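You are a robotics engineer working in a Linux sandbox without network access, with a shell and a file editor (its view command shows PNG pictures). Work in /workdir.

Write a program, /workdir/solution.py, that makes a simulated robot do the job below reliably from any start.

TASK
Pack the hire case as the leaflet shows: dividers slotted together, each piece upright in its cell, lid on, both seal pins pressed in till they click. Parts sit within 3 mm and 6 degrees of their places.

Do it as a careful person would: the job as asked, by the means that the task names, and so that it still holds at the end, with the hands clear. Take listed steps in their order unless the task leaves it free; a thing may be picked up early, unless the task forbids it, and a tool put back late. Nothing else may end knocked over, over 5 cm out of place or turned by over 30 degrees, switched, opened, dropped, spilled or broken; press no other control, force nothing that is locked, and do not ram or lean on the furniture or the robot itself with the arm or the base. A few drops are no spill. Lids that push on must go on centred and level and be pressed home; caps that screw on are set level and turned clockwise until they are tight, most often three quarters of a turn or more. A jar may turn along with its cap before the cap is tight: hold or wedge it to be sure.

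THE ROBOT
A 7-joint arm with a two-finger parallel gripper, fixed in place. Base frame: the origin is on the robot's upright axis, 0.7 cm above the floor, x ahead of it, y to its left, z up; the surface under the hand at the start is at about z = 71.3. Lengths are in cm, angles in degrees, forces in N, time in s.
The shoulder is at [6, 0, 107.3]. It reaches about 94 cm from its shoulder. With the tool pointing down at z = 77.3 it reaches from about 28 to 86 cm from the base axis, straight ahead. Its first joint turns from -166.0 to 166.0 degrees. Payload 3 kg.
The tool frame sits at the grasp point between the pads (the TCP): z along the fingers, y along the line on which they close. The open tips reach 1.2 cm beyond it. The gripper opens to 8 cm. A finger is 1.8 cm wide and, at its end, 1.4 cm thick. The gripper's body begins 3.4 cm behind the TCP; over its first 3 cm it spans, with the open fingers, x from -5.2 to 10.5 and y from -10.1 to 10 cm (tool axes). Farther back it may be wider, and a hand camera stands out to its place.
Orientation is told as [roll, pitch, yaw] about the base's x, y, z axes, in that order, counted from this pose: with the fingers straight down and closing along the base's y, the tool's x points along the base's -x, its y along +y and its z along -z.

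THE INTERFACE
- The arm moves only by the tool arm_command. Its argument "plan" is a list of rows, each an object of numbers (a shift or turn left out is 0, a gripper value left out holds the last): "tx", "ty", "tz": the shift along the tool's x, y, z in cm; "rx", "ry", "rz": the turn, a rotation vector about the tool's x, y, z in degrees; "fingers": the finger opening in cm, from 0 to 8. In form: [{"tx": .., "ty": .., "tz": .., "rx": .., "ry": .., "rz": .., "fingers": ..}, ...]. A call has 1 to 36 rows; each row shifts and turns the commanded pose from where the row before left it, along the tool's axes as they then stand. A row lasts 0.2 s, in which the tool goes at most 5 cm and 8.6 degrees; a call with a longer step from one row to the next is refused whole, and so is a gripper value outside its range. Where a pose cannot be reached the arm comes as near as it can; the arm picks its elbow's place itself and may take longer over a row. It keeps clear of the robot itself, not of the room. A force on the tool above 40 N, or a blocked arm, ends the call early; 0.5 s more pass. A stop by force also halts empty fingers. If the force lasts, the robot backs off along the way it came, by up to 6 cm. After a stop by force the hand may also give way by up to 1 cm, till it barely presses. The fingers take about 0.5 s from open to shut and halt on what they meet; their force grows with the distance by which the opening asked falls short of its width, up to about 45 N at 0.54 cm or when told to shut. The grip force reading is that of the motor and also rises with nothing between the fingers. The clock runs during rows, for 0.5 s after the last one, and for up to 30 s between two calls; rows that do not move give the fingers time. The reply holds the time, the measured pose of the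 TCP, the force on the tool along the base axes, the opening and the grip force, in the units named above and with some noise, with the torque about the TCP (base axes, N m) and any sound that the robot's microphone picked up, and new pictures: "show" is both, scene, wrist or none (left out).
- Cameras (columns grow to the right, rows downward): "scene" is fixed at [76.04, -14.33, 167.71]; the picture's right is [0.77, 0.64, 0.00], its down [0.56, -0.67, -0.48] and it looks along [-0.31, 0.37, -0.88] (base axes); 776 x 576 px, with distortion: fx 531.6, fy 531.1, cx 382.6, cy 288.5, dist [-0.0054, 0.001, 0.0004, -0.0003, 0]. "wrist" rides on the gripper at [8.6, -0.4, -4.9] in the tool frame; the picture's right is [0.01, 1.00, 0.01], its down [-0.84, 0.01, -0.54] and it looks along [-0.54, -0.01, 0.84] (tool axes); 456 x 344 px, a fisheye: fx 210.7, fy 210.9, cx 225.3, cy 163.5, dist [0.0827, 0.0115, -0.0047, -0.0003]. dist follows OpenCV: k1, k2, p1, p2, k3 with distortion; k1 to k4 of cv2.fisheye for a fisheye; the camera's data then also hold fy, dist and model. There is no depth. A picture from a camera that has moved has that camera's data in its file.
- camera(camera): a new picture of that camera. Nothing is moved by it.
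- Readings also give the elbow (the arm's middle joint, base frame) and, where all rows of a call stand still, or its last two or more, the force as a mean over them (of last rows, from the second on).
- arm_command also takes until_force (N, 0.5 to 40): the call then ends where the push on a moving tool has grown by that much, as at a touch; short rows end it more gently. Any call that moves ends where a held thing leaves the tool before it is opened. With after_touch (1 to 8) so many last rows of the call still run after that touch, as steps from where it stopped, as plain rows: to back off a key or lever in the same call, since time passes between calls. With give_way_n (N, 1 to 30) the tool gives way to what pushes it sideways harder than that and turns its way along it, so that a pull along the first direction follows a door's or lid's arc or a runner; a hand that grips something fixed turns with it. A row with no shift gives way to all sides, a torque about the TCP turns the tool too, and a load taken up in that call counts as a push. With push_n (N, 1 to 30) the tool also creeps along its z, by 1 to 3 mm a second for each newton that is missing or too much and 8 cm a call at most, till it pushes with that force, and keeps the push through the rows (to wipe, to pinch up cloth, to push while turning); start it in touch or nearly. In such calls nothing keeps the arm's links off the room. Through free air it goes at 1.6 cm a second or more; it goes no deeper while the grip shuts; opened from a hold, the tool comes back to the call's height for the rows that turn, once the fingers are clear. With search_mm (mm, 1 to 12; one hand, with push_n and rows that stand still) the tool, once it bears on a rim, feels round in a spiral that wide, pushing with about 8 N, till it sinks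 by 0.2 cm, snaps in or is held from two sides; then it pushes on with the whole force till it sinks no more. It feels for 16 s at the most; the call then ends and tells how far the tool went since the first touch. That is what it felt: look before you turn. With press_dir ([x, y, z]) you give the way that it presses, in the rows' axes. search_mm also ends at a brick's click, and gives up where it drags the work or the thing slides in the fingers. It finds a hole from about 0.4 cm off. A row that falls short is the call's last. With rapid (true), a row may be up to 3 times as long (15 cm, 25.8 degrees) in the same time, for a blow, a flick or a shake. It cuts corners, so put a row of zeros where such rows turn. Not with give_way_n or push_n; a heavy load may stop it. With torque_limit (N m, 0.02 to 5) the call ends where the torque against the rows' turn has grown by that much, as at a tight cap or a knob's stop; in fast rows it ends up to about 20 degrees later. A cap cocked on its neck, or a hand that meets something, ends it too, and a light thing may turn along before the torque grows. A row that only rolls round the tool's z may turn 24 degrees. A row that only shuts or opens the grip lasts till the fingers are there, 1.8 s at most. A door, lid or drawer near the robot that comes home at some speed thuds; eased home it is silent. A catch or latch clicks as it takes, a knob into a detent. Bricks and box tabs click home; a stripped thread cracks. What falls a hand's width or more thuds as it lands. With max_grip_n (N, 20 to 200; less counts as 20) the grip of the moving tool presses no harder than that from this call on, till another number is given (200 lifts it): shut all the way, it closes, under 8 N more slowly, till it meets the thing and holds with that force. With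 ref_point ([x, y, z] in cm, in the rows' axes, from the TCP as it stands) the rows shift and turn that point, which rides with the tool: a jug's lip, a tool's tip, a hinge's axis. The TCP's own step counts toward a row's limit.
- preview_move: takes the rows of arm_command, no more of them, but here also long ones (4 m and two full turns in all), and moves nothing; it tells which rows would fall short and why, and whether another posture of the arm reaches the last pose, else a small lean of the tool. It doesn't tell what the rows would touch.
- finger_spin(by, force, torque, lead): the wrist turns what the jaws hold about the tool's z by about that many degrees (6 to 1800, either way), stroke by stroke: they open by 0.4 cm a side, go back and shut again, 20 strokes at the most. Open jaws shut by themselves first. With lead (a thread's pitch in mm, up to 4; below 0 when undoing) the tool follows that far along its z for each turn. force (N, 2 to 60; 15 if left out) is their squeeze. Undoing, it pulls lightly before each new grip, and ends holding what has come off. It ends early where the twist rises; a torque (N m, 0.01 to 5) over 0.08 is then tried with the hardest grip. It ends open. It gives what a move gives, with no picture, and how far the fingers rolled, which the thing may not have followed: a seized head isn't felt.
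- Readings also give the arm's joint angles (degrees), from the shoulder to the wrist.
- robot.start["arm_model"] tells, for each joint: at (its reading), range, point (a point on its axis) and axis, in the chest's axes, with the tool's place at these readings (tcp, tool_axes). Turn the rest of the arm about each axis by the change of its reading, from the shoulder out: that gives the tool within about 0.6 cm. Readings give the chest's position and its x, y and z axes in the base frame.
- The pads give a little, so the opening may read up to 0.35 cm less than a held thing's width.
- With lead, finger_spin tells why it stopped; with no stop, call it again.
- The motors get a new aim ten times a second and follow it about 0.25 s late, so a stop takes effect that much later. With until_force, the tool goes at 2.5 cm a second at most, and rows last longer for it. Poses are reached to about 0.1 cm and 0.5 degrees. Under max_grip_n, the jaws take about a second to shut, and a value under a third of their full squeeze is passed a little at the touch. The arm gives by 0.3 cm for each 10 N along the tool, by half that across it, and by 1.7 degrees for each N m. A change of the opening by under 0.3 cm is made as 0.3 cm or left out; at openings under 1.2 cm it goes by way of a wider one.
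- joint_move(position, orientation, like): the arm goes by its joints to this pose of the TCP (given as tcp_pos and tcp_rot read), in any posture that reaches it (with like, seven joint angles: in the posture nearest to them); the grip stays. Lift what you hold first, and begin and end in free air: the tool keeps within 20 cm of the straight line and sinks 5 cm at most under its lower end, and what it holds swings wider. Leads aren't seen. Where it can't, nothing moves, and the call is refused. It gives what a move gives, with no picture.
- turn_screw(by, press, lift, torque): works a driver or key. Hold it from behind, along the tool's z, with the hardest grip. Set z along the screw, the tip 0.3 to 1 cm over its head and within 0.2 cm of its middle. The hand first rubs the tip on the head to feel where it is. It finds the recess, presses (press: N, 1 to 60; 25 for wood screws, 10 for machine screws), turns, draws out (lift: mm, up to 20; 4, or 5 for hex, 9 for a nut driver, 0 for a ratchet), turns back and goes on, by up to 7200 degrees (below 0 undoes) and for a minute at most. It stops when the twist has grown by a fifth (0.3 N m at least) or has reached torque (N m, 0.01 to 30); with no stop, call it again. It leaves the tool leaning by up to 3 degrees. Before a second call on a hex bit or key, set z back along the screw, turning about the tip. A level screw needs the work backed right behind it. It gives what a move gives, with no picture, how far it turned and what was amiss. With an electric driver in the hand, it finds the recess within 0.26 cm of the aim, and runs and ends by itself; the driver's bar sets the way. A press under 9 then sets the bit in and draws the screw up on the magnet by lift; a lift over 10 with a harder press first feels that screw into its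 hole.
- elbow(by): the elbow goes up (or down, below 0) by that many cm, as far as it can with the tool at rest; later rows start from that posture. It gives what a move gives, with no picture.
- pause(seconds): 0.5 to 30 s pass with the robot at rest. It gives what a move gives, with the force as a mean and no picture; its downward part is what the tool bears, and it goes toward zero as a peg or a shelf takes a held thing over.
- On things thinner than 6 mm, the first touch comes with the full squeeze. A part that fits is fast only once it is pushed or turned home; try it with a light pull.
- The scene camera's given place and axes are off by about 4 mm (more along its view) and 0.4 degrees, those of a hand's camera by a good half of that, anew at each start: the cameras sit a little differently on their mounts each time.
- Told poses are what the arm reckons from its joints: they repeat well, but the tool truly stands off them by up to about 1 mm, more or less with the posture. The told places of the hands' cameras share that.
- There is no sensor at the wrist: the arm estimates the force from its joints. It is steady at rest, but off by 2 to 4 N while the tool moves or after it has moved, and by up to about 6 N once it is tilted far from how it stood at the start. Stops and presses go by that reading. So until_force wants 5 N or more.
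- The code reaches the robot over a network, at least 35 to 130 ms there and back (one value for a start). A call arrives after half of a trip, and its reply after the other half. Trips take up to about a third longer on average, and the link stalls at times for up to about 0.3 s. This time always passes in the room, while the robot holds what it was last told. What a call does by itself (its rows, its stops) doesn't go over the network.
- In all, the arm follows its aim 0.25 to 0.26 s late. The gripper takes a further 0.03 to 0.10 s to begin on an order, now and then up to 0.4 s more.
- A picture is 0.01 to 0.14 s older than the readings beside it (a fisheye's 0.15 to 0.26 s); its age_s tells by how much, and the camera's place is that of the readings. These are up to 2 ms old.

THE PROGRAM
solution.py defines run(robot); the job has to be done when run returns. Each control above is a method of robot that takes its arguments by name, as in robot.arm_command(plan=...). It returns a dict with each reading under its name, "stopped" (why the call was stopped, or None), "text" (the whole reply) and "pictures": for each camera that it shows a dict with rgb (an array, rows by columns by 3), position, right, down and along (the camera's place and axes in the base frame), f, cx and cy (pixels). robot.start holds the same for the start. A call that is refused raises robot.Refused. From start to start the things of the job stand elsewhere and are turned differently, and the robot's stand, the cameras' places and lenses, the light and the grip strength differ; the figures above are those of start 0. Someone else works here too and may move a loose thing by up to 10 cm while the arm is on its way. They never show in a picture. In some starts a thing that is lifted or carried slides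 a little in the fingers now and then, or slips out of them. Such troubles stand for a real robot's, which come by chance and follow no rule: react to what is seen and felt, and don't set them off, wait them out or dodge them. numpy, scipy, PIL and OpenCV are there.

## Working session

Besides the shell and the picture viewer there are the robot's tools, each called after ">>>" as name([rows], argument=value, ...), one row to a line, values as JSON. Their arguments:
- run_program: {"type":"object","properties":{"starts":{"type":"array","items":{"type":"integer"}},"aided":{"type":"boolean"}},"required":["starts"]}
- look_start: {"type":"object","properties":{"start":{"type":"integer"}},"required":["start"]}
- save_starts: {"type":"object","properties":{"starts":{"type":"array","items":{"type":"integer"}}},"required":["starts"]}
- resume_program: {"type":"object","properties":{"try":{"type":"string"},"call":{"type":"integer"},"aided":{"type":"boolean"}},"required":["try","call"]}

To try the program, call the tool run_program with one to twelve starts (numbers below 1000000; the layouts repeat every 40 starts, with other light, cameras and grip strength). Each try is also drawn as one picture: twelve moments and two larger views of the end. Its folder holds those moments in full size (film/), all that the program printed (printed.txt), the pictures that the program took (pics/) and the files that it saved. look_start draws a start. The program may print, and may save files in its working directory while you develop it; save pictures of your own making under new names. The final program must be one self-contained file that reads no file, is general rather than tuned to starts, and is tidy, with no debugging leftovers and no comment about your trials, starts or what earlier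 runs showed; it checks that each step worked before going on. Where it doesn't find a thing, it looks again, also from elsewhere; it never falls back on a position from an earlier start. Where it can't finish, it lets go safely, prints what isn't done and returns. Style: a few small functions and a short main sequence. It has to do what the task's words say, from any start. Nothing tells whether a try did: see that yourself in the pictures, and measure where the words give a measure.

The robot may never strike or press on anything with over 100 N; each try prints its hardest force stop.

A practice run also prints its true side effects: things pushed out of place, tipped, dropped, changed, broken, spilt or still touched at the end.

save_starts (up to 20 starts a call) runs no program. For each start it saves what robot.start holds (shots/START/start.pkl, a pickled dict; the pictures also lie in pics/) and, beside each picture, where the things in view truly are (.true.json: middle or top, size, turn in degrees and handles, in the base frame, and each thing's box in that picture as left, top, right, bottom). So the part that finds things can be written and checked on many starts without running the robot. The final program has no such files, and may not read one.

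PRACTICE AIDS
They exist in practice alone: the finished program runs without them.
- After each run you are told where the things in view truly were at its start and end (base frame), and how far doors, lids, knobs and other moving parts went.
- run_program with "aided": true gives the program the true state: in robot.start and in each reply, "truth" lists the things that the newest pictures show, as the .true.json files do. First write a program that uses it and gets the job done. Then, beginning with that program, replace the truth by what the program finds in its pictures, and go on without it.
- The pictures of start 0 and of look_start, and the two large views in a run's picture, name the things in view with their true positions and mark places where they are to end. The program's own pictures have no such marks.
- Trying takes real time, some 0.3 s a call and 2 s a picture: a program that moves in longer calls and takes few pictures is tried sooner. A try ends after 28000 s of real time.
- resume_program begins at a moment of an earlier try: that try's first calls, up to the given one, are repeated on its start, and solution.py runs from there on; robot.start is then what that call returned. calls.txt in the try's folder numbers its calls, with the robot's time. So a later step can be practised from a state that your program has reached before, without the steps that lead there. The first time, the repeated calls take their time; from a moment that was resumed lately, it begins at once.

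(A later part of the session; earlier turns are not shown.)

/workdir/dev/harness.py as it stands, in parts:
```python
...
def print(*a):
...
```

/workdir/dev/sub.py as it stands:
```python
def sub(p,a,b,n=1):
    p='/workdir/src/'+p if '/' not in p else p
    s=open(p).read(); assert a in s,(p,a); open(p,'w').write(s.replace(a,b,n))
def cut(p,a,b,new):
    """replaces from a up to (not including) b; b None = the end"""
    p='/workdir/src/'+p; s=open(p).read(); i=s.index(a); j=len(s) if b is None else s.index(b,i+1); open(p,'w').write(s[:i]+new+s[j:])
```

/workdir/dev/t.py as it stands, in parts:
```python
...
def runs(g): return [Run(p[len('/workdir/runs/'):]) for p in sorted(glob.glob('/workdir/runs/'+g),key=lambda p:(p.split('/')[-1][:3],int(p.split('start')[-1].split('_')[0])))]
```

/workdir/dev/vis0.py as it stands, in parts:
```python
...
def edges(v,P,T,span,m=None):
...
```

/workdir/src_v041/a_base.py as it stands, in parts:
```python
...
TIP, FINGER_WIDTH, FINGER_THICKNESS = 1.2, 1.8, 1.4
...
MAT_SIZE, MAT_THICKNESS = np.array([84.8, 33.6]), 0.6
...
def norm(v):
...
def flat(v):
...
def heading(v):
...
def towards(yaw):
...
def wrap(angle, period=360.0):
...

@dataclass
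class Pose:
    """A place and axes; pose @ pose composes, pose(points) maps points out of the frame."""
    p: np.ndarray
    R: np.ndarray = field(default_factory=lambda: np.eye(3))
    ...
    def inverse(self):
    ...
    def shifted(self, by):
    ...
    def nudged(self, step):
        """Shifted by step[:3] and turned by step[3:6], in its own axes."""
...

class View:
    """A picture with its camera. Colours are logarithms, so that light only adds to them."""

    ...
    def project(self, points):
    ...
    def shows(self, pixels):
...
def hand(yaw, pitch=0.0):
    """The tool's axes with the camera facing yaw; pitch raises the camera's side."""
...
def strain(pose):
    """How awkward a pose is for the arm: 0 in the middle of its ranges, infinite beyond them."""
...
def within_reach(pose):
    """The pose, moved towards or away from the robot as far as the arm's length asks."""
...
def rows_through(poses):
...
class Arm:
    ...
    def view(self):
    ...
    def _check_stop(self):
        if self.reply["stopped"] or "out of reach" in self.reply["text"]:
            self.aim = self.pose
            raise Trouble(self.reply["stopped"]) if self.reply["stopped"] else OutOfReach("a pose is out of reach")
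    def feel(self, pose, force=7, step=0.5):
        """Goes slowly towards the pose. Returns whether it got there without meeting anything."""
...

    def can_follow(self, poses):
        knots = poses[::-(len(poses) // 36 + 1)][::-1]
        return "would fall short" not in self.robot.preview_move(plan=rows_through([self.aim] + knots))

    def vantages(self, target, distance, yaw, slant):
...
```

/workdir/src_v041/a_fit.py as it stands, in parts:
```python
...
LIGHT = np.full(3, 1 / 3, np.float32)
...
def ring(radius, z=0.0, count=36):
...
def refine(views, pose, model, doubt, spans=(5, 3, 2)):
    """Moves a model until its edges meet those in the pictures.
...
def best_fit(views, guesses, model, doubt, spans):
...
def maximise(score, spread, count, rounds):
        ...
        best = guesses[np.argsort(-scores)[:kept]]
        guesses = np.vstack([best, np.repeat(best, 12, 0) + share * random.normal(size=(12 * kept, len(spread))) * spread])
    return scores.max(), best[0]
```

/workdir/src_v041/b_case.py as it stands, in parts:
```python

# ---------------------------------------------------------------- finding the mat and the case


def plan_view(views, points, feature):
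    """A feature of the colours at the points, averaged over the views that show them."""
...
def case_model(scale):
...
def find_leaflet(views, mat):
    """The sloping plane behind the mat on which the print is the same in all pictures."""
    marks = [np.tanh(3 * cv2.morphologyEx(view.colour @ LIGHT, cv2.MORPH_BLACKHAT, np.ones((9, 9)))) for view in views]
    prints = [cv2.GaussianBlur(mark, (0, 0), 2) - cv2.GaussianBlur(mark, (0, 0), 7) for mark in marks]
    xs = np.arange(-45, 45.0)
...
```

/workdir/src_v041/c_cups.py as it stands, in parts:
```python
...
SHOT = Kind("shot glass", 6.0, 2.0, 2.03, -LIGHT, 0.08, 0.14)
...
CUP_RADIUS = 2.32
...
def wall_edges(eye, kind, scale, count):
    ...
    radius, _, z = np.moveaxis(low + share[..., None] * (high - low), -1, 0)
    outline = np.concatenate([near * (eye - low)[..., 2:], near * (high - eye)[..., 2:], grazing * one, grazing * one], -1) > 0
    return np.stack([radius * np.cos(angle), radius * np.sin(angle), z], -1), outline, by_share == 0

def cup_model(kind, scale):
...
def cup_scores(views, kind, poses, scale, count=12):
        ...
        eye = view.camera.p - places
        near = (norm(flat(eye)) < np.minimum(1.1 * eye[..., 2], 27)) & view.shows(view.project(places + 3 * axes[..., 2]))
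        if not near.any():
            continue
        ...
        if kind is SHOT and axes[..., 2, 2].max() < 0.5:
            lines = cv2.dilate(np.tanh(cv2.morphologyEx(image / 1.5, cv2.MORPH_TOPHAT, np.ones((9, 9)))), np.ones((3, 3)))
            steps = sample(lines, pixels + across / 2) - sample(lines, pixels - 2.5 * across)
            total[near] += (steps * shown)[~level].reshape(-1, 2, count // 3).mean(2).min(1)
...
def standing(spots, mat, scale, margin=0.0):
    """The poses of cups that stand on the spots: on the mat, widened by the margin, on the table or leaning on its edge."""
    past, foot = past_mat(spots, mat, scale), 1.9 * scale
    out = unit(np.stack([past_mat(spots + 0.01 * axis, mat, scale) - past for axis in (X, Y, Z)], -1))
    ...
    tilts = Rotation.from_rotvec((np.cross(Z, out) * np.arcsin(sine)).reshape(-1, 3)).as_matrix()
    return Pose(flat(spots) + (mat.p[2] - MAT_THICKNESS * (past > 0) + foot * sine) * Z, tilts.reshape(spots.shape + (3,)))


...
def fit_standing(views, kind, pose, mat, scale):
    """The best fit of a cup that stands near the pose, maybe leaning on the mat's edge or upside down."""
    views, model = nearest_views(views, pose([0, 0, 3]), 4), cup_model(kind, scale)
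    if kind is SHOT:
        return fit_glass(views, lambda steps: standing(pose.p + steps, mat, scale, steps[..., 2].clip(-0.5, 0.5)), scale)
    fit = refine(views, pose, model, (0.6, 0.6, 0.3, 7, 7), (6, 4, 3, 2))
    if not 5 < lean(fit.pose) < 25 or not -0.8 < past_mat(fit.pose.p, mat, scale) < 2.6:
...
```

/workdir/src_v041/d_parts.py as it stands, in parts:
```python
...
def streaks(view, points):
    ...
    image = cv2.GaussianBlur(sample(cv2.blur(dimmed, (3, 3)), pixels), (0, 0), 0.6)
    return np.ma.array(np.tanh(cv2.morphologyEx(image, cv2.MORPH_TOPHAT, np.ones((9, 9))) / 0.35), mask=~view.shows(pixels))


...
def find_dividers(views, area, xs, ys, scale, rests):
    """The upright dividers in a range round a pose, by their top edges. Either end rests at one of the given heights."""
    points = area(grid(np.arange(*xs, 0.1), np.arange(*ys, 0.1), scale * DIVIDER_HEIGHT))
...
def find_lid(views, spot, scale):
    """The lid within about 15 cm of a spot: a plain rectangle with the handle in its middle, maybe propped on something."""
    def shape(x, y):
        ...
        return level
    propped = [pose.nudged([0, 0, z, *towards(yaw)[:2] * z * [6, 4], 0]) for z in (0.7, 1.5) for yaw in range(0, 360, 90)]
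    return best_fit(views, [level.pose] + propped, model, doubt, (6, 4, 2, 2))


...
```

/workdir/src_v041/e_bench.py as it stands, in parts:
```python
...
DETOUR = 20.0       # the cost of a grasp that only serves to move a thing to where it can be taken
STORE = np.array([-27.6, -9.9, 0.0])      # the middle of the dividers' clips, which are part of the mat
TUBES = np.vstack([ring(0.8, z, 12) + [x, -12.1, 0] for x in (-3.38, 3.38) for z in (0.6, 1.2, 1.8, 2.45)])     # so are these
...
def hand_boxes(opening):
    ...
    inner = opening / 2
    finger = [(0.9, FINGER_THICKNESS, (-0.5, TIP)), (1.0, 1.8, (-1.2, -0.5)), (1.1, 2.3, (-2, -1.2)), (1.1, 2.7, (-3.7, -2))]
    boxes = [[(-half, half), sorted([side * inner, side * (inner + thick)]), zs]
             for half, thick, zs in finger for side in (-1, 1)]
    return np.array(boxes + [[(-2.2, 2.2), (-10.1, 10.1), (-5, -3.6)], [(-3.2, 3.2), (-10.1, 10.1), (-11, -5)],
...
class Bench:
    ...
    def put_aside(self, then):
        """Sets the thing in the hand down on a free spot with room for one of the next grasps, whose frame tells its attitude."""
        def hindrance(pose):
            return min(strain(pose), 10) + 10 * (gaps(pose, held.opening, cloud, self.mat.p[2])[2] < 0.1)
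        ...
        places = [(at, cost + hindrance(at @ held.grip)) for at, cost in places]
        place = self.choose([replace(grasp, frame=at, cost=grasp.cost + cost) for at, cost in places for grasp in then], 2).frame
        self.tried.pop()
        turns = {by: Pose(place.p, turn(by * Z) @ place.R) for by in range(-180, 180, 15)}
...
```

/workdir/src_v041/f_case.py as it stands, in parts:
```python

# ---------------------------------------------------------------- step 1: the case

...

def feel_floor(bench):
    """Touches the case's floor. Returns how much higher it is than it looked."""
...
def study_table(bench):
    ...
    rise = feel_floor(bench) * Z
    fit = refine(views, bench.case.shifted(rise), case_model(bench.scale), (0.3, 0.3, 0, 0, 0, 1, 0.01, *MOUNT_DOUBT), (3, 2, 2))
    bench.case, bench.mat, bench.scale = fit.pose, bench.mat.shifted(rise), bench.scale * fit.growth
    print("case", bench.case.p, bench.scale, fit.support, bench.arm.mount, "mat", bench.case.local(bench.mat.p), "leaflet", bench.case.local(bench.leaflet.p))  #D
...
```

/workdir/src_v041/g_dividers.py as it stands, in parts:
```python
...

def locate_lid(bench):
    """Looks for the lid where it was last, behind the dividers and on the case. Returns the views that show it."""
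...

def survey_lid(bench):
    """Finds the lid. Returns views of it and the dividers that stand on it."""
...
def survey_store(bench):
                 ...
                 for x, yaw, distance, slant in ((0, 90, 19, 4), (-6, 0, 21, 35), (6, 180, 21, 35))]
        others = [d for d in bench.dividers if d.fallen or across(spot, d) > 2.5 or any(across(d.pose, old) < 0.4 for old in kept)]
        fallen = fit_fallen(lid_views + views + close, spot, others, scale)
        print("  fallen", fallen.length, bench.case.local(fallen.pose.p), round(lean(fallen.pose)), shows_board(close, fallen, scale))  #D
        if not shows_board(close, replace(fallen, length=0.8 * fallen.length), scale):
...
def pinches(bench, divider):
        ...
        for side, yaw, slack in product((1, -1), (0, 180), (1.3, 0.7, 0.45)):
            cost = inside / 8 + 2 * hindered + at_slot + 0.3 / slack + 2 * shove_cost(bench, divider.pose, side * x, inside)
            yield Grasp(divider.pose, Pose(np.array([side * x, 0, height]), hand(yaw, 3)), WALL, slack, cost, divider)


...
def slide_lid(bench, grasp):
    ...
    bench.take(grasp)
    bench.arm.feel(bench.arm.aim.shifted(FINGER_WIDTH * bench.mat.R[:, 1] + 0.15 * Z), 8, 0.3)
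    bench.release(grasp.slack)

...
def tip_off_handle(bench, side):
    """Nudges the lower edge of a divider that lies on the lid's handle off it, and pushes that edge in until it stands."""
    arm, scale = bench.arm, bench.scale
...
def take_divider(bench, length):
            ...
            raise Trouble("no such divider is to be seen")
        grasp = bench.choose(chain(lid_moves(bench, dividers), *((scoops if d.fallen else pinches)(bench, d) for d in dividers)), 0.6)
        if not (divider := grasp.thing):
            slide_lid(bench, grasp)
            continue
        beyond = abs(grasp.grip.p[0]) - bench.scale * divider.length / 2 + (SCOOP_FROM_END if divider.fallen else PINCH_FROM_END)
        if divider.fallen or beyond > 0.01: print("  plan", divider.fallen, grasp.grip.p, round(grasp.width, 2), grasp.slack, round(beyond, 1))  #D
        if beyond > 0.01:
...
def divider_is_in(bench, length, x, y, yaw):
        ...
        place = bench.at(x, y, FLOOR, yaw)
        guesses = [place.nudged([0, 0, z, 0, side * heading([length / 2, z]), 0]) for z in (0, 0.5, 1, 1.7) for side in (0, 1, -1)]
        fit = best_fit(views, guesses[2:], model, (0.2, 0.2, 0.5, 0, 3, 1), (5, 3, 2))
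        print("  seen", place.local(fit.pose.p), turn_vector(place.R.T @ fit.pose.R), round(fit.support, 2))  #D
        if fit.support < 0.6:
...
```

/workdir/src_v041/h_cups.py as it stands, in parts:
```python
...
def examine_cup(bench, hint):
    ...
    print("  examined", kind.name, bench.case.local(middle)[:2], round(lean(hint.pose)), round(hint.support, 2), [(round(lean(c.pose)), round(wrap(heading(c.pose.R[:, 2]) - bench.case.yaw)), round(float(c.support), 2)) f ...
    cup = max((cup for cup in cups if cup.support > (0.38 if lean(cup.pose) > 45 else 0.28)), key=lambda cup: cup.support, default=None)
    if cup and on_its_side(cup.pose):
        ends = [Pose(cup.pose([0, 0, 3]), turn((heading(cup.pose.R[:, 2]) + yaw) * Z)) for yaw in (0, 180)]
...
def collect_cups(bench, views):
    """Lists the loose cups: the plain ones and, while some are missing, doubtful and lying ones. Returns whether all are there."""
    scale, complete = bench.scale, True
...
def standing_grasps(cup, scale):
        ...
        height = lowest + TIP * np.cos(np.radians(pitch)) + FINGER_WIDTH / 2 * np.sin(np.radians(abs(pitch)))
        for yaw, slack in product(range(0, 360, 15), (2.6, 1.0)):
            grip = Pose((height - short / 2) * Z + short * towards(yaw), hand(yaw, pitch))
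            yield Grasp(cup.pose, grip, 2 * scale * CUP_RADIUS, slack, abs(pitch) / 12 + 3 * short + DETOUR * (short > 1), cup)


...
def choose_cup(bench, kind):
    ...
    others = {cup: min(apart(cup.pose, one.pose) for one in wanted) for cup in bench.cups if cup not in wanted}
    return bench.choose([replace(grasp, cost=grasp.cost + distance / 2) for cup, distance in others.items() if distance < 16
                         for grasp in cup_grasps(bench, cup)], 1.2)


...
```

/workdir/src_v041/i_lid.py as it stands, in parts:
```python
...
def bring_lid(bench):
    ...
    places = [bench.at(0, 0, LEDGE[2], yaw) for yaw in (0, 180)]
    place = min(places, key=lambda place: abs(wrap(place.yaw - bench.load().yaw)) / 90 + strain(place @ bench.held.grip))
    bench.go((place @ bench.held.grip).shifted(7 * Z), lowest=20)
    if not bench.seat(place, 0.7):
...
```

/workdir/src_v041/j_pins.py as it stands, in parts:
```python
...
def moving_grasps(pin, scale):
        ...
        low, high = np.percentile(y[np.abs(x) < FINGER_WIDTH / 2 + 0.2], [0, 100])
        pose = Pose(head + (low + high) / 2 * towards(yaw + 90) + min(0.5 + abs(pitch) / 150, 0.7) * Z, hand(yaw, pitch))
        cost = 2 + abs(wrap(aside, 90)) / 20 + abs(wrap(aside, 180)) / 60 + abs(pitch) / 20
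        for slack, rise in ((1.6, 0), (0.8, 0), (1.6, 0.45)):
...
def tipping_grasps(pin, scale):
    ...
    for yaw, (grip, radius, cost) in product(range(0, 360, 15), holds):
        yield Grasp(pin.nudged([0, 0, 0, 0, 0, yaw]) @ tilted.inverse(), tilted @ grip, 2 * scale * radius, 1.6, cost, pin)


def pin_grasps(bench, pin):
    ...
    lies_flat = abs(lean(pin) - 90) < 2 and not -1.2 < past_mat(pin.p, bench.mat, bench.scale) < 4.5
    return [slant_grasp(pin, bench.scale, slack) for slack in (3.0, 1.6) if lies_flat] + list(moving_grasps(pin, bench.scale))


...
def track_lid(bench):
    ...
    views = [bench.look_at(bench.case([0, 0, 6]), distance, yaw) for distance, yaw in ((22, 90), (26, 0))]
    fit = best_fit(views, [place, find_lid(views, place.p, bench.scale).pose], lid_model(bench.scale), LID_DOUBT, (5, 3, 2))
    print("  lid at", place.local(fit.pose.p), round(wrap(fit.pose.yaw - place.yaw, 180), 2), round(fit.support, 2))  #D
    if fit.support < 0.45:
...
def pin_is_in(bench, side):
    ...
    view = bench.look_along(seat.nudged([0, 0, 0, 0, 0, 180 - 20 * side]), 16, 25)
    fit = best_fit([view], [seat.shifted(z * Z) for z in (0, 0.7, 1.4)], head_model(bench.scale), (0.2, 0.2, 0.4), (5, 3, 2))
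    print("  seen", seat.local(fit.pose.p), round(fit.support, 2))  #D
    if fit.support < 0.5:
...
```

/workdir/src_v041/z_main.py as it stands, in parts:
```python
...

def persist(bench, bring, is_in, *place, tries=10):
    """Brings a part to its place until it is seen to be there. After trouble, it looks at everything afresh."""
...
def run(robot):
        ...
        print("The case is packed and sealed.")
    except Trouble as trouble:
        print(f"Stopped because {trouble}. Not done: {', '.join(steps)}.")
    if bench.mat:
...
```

```bash
cd /workdir && cat > /tmp/e.py <<'E'
exec(open('/workdir/dev/sub.py').read())
sub('a_fit.py','''        guesses = np.vstack([best, np.repeat(best, 12, 0) + share * random.normal(size=(12 * kept, len(spread))) * spread])
''','''        changes = share * random.normal(size=(12 * kept, len(spread))) * spread
        guesses = np.vstack([best, np.repeat(best, 12, 0) + changes])
''')
sub('c_cups.py','''    outline = np.concatenate([near * (eye - low)[..., 2:], near * (high - eye)[..., 2:], grazing * one, grazing * one], -1) > 0
''','''    over_foot, under_mouth = (eye - low)[..., 2:], (high - eye)[..., 2:]
    outline = np.concatenate([near * over_foot, near * under_mouth, grazing * one, grazing * one], -1) > 0
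''')
sub('c_cups.py','''        near = (norm(flat(eye)) < np.minimum(1.1 * eye[..., 2], 27)) & view.shows(view.project(places + 3 * axes[..., 2]))
''','''        near = norm(flat(eye)) < np.minimum(1.1 * eye[..., 2], 27)
        near &= view.shows(view.project(places + 3 * axes[..., 2]))
''')
sub('c_cups.py','''            lines = cv2.dilate(np.tanh(cv2.morphologyEx(image / 1.5, cv2.MORPH_TOPHAT, np.ones((9, 9)))), np.ones((3, 3)))
''','''            lines = cv2.dilate(np.tanh(thin_lines(image) / 1.5), np.ones((3, 3)))
''')
sub('a_base.py','''class View:
''','''def thin_lines(image):
    """How far narrow bright marks stand out from what is round them."""
    return cv2.morphologyEx(image, cv2.MORPH_TOPHAT, np.ones((9, 9)))


class View:
''')
sub('b_case.py','''    marks = [np.tanh(3 * cv2.morphologyEx(view.colour @ LIGHT, cv2.MORPH_BLACKHAT, np.ones((9, 9)))) for view in views]
''','''    marks = [np.tanh(3 * thin_lines(view.colour @ -LIGHT)) for view in views]
''')
sub('d_parts.py','''    return np.ma.array(np.tanh(cv2.morphologyEx(image, cv2.MORPH_TOPHAT, np.ones((9, 9))) / 0.35), mask=~view.shows(pixels))
''','''    return np.ma.array(np.tanh(thin_lines(image) / 0.35), mask=~view.shows(pixels))
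''')
sub('c_cups.py','''    """The poses of cups that stand on the spots: on the mat, widened by the margin, on the table or leaning on its edge."""
''','''    """The poses of cups on the spots: on the mat, widened by the margin, leaning on its edge or on the table."""
''')
sub('c_cups.py','''    return Pose(flat(spots) + (mat.p[2] - MAT_THICKNESS * (past > 0) + foot * sine) * Z, tilts.reshape(spots.shape + (3,)))
''','''    heights = mat.p[2] - MAT_THICKNESS * (past > 0) + foot * sine
    return Pose(flat(spots) + heights * Z, tilts.reshape(spots.shape + (3,)))
''')
sub('c_cups.py','''    views, model = nearest_views(views, pose([0, 0, 3]), 4), cup_model(kind, scale)
    if kind is SHOT:
        return fit_glass(views, lambda steps: standing(pose.p + steps, mat, scale, steps[..., 2].clip(-0.5, 0.5)), scale)
''','''    def nearby(steps):
        return standing(pose.p + steps, mat, scale, steps[..., 2].clip(-0.5, 0.5))

    views, model = nearest_views(views, pose([0, 0, 3]), 4), cup_model(kind, scale)
    if kind is SHOT:
        return fit_glass(views, nearby, scale)
''')
sub('d_parts.py','"""The upright dividers in a range round a pose, by their top edges. Either end rests at one of the given heights."""',
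 '"""The upright dividers in a range round a pose, by their top edges. Either end rests at one of some heights."""')
sub('d_parts.py','"""The lid within about 15 cm of a spot: a plain rectangle with the handle in its middle, maybe propped on something."""',
 '"""The lid within 15 cm of a spot: a plain rectangle with the handle in its middle, maybe propped on something."""')
sub('d_parts.py','''    propped = [pose.nudged([0, 0, z, *towards(yaw)[:2] * z * [6, 4], 0]) for z in (0.7, 1.5) for yaw in range(0, 360, 90)]
''','''    propped = [pose.nudged([0, 0, z, *towards(yaw)[:2] * z * [6, 4], 0])
               for z, yaw in product((0.7, 1.5), range(0, 360, 90))]
''')
cut('e_bench.py','STORE = np.array','\n\n@dataclass\nclass Grasp','''
# In the mat's frame: the middle of its clips for the dividers, its two tubes, and a fence past the table's ends.
STORE = np.array([-27.6, -9.9, 0.0])
TUBES = np.vstack([ring(0.8, z, 12) + [x, -12.1, 0] for x in (-3.38, 3.38) for z in (0.6, 1.2, 1.8, 2.45)])
FENCE = np.array([(side * x, y, z) for side, x, y, z in
                  product((1, -1), range(57, 79, 3), range(-36, 45, 3), range(1, 20, 3)) if x == 57 or z == 19])
''')
sub('e_bench.py','''    finger = [(0.9, FINGER_THICKNESS, (-0.5, TIP)), (1.0, 1.8, (-1.2, -0.5)), (1.1, 2.3, (-2, -1.2)), (1.1, 2.7, (-3.7, -2))]
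''','''    finger = [(0.9, FINGER_THICKNESS, (-0.5, TIP)), (1.0, 1.8, (-1.2, -0.5)),
              (1.1, 2.3, (-2, -1.2)), (1.1, 2.7, (-3.7, -2))]
''')
sub('e_bench.py','''        """Sets the thing in the hand down on a free spot with room for one of the next grasps, whose frame tells its attitude."""
''','''        """Sets the thing in the hand down where there is room for one of the next grasps, in their frame's attitude."""
''')
sub('e_bench.py','''        place = self.choose([replace(grasp, frame=at, cost=grasp.cost + cost) for at, cost in places for grasp in then], 2).frame
''','''        grasps = [replace(grasp, frame=at, cost=grasp.cost + cost) for at, cost in places for grasp in then]
        place = self.choose(grasps, 2).frame
''')
sub('f_case.py','''    fit = refine(views, bench.case.shifted(rise), case_model(bench.scale), (0.3, 0.3, 0, 0, 0, 1, 0.01, *MOUNT_DOUBT), (3, 2, 2))
''','''    doubt = (0.3, 0.3, 0, 0, 0, 1, 0.01, *MOUNT_DOUBT)
    fit = refine(views, bench.case.shifted(rise), case_model(bench.scale), doubt, (3, 2, 2))
''')
sub('g_dividers.py','''        others = [d for d in bench.dividers if d.fallen or across(spot, d) > 2.5 or any(across(d.pose, old) < 0.4 for old in kept)]
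''','''        others = [d for d in bench.dividers
                  if d.fallen or across(spot, d) > 2.5 or any(across(d.pose, old) < 0.4 for old in kept)]
''')
sub('g_dividers.py','''            cost = inside / 8 + 2 * hindered + at_slot + 0.3 / slack + 2 * shove_cost(bench, divider.pose, side * x, inside)
''','''            cost = inside / 8 + 2 * hindered + at_slot + 0.3 / slack
            cost += 2 * shove_cost(bench, divider.pose, side * x, inside)
''')
sub('g_dividers.py','''"""Nudges the lower edge of a divider that lies on the lid's handle off it, and pushes that edge in until it stands."""''',
 '''"""Nudges the lower edge of a divider off the lid's handle, and pushes that edge in until the divider stands."""''')
sub('g_dividers.py','''        grasp = bench.choose(chain(lid_moves(bench, dividers), *((scoops if d.fallen else pinches)(bench, d) for d in dividers)), 0.6)
''','''        grasps = [(scoops if divider.fallen else pinches)(bench, divider) for divider in dividers]
        grasp = bench.choose(chain(lid_moves(bench, dividers), *grasps), 0.6)
''')
sub('g_dividers.py','''        beyond = abs(grasp.grip.p[0]) - bench.scale * divider.length / 2 + (SCOOP_FROM_END if divider.fallen else PINCH_FROM_END)
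''','''        limit = bench.scale * divider.length / 2 - (SCOOP_FROM_END if divider.fallen else PINCH_FROM_END)
        beyond = abs(grasp.grip.p[0]) - limit
''')
sub('g_dividers.py','''        guesses = [place.nudged([0, 0, z, 0, side * heading([length / 2, z]), 0]) for z in (0, 0.5, 1, 1.7) for side in (0, 1, -1)]
''','''        guesses = [place.nudged([0, 0, z, 0, side * heading([length / 2, z]), 0])
                   for z, side in product((0, 0.5, 1, 1.7), (0, 1, -1))]
''')
sub('h_cups.py','''    cup = max((cup for cup in cups if cup.support > (0.38 if lean(cup.pose) > 45 else 0.28)), key=lambda cup: cup.support, default=None)
''','''    cups = [cup for cup in cups if cup.support > (0.38 if lean(cup.pose) > 45 else 0.28)]
    cup = max(cups, key=lambda cup: cup.support, default=None)
''')
sub('h_cups.py','"""Lists the loose cups: the plain ones and, while some are missing, doubtful and lying ones. Returns whether all are there."""',
 '"""Lists the loose cups, with doubtful and lying ones while some are missing. Returns whether all are there."""')
sub('h_cups.py','''        for yaw, slack in product(range(0, 360, 15), (2.6, 1.0)):
            grip = Pose((height - short / 2) * Z + short * towards(yaw), hand(yaw, pitch))
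            yield Grasp(cup.pose, grip, 2 * scale * CUP_RADIUS, slack, abs(pitch) / 12 + 3 * short + DETOUR * (short > 1), cup)
''','''        cost = abs(pitch) / 12 + 3 * short + DETOUR * (short > 1)
        for yaw, slack in product(range(0, 360, 15), (2.6, 1.0)):
            grip = Pose((height - short / 2) * Z + short * towards(yaw), hand(yaw, pitch))
            yield Grasp(cup.pose, grip, 2 * scale * CUP_RADIUS, slack, cost, cup)
''')
sub('h_cups.py','''    return bench.choose([replace(grasp, cost=grasp.cost + distance / 2) for cup, distance in others.items() if distance < 16
                         for grasp in cup_grasps(bench, cup)], 1.2)
''','''    return bench.choose([replace(grasp, cost=grasp.cost + distance / 2)
                         for cup, distance in others.items() if distance < 16 for grasp in cup_grasps(bench, cup)], 1.2)
''')
sub('i_lid.py','''    place = min(places, key=lambda place: abs(wrap(place.yaw - bench.load().yaw)) / 90 + strain(place @ bench.held.grip))
''','''    place = min(places, key=lambda at: abs(wrap(at.yaw - bench.load().yaw)) / 90 + strain(at @ bench.held.grip))
''')
sub('j_pins.py','''        pose = Pose(head + (low + high) / 2 * towards(yaw + 90) + min(0.5 + abs(pitch) / 150, 0.7) * Z, hand(yaw, pitch))
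''','''        middle = head + (low + high) / 2 * towards(yaw + 90)
        pose = Pose(middle + min(0.5 + abs(pitch) / 150, 0.7) * Z, hand(yaw, pitch))
''')
sub('j_pins.py','''        yield Grasp(pin.nudged([0, 0, 0, 0, 0, yaw]) @ tilted.inverse(), tilted @ grip, 2 * scale * radius, 1.6, cost, pin)
''','''        frame = pin.nudged([0, 0, 0, 0, 0, yaw]) @ tilted.inverse()
        yield Grasp(frame, tilted @ grip, 2 * scale * radius, 1.6, cost, pin)
''')
sub('j_pins.py','''    return [slant_grasp(pin, bench.scale, slack) for slack in (3.0, 1.6) if lies_flat] + list(moving_grasps(pin, bench.scale))
''','''    slanting = [slant_grasp(pin, bench.scale, slack) for slack in (3.0, 1.6) if lies_flat]
    return slanting + list(moving_grasps(pin, bench.scale))
''')
sub('j_pins.py','''    fit = best_fit(views, [place, find_lid(views, place.p, bench.scale).pose], lid_model(bench.scale), LID_DOUBT, (5, 3, 2))
''','''    guesses = [place, find_lid(views, place.p, bench.scale).pose]
    fit = best_fit(views, guesses, lid_model(bench.scale), LID_DOUBT, (5, 3, 2))
''')
sub('j_pins.py','''    fit = best_fit([view], [seat.shifted(z * Z) for z in (0, 0.7, 1.4)], head_model(bench.scale), (0.2, 0.2, 0.4), (5, 3, 2))
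''','''    guesses = [seat.shifted(z * Z) for z in (0, 0.7, 1.4)]
    fit = best_fit([view], guesses, head_model(bench.scale), (0.2, 0.2, 0.4), (5, 3, 2))
''')
sub('g_dividers.py','''    bench.arm.feel(bench.arm.aim.shifted(FINGER_WIDTH * bench.mat.R[:, 1] + 0.15 * Z), 8, 0.3)
''','''    bench.arm.feel(within_reach(bench.arm.aim.shifted(FINGER_WIDTH * bench.mat.R[:, 1] + 0.15 * Z)), 8, 0.3)
''')
# locate_lid into step 1
s=open('/workdir/src/g_dividers.py').read(); i=s.index('def locate_lid'); j=s.index('def survey_lid'); body=s[i:j]
open('/workdir/src/g_dividers.py','w').write(s[:i]+s[j:])
sub('f_case.py','def feel_floor',body+'def feel_floor')
sub('f_case.py','step 1: the case','step 1: the table')
sub('b_case.py','finding the mat and the case\n\n\n','finding the mat and the case\n\n')
E
python3 /tmp/e.py && python3 dev/final.py
```

```text
unused var differs {'zoom'}
unused var feature {'shown'}
2286 lines; over 120: 0 prints: 2
```

```bash
cd /workdir && cat > /tmp/e.py <<'E'
exec(open('/workdir/dev/sub.py').read())
sub('a_base.py','''        return "would fall short" not in self.robot.preview_move(plan=rows_through([self.aim] + knots))["text"]
''' if '["text"]\n' in open('/workdir/src/a_base.py').read().split('def can_follow')[1][:300] else '''        return "would fall short" not in self.robot.preview_move(plan=rows_through([self.aim] + knots))
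''','XXX')
E
grep -n -A4 "def can_follow" src/a_base.py; cat > /tmp/q.py <<'E'
exec(open('/workdir/dev/td.py').read())
import collections
C=collections.Counter()
for r in runs('041_*'):
    for n,kw,o,st in r.L:
        if n=='preview_move': C[tuple(o.keys())]+=1; 
        if n=='preview_move' and 'every row' not in o['text']: t=o
print(C); print(t)
E
python3 /tmp/q.py
```

```text
390:    def can_follow(self, poses):
391-        knots = poses[::-(len(poses) // 36 + 1)][::-1]
392-        return "would fall short" not in self.robot.preview_move(plan=rows_through([self.aim] + knots))
393-
394-    def vantages(self, target, distance, yaw, slant):
Counter({('stopped', 'text', 'every row is in reach', 'truth', 'pictures'): 705, ('stopped', 'text', 'would fall short', 'truth', 'pictures'): 2})
{'stopped': None, 'text': 'would fall short: row 24, 27, 29, 31 (row 24: joint 2, 7 at its end (1 is at the shoulder); short by 0.3 cm and 2.0 degrees; another posture of the arm reaches the last pose)', 'would fall short': 'row 24, 27, 29, 31 (row 24: joint 2, 7 at its end (1 is at the shoulder); short by 0.3 cm and 2.0 degrees; another posture of the arm reaches the last pose)', 'truth': [{'name': 'long divider', 'centre': [48.8, 31.3, 75.2], 'size': [22.7, 0.3, 3.7], 'yaw': 131.0, 'tilt': 0, 'foot_top_z': [73.4, 77.1]}, {'name': 'long divider', 'centre': [53.2, 35.1, 75.2], 'size': [22.7, 0.3, 3.7], 'yaw': 131.0, 'tilt': 0, 'foot_top_z': [73.4, 77.1]}, {'name': 'short divider', 'centre': [51.0, 33.2, 75.2], 'size': [16.9, 0.3, 3.7], 'yaw': -139.0, 'tilt': 0, 'foot_top_z': [73.4, 77.1]}, {'name': 'short divider', 'centre': [47.2, 37.5, 75.2], 'size': [16.9, 0.3, 3.7], 'yaw': 41.0, 'tilt': 0, 'foot_top_z': [73.4, 77.1]}, {'name': 'short divider', 'centre': [54.8, 28.8, 75.2], 'size': [16.9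, 0.3, 3.7], 'yaw': 41.0, 'tilt': 0, 'foot_top_z': [73.4, 77.1]}, {'name': 'shot glass', 'centre': [48.4, 27.1, 76.3], 'size': [4.5, 4.5, 5.8], 'yaw': -104.0, 'tilt': 0, 'foot_top_z': [73.4, 79.2]}, {'name': 'shot glass', 'centre': [44.6, 31.6, 76.3], 'size': [4.5, 4.5, 5.8], 'yaw': -166.0, 'tilt': 0, 'foot_top_z': [73.4, 79.2]}, {'name': 'shot glass', 'centre': [57.4, 34.8, 76.3], 'size': [4.5, 4.5, 5.8], 'yaw': 6.0, 'tilt': 0, 'foot_top_z': [73.4, 79.2]}, {'name': 'shot glass', 'centre': [53.5, 39.1, 76.3], 'size': [4.5, 4.5, 5.8], 'yaw': -57.0, 'tilt': 0, 'foot_top_z': [73.4, 79.2]}, {'name': 'votive glass', 'centre': [52.8, 31.1, 76.2], 'size': [4.5, 4.5, 5.6], 'yaw': 55.0, 'tilt': 0, 'foot_top_z': [73.4, 79.0]}, {'name': 'votive glass', 'centre': [45.2, 39.8, 76.2], 'size': [4.5, 4.5, 5.6], 'yaw': 29.0, 'tilt': 0, 'foot_top_z': [73.4, 79.0]}, {'name': 'votive glass', 'centre': [49.1, 35.3, 76.2], 'size': [4.5, 4.5, 5.6], 'yaw': 48.0, 'tilt': 0, 'foot_top_z': [73.4, 79.0]}, {'name': 'votive glass', 'centre': [56.7, 26.6, 76.2], 'size': [4.5, 4.5, 5.6], 'yaw': 167.0, 'tilt': 0, 'foot_top_z': [73.4, 79.0]}, {'name': 'sauce pot', 'centre': [61.2, 30.4, 76.1], 'size': [4.5, 4.5, 5.4], 'yaw': -71.0, 'tilt': 0, 'foot_top_z': [73.4, 78.8]}, {'name': 'sauce pot', 'centre': [52.2, 22.8, 76.1], 'size': [4.5, 4.5, 5.4], 'yaw': -29.0, 'tilt': 0, 'foot_top_z': [73.4, 78.8]}, {'name': 'sauce pot', 'centre': [40.8, 35.9, 76.1], 'size': [4.5, 4.5, 5.4], 'yaw': -7.0, 'tilt': 0, 'foot_top_z': [73.4, 78.8]}], 'pictures': {}}
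```

```bash
cd /workdir && cat > /tmp/e.py <<'E'
exec(open('/workdir/dev/sub.py').read())
sub('a_base.py','''        return "would fall short" not in self.robot.preview_move(plan=rows_through([self.aim] + knots))
''','''        with suppress(self.robot.Refused):
            return "would fall short" not in self.robot.preview_move(plan=rows_through([self.aim] + knots))
        return False
''')
sub('z_main.py','tries=10','tries=14')
sub('z_main.py','''    except Trouble as trouble:
        print(f"Stopped''','''    except Exception as trouble:
        print(_tb.format_exc()) if not isinstance(trouble, Trouble) else 0  #D
        print(f"Stopped''')
E
python3 /tmp/e.py && python3 dev/final.py && dev/mk.sh dev/harness.py
```

```text
unused var differs {'zoom'}
unused var feature {'shown'}
2288 lines; over 120: 0 prints: 2
```

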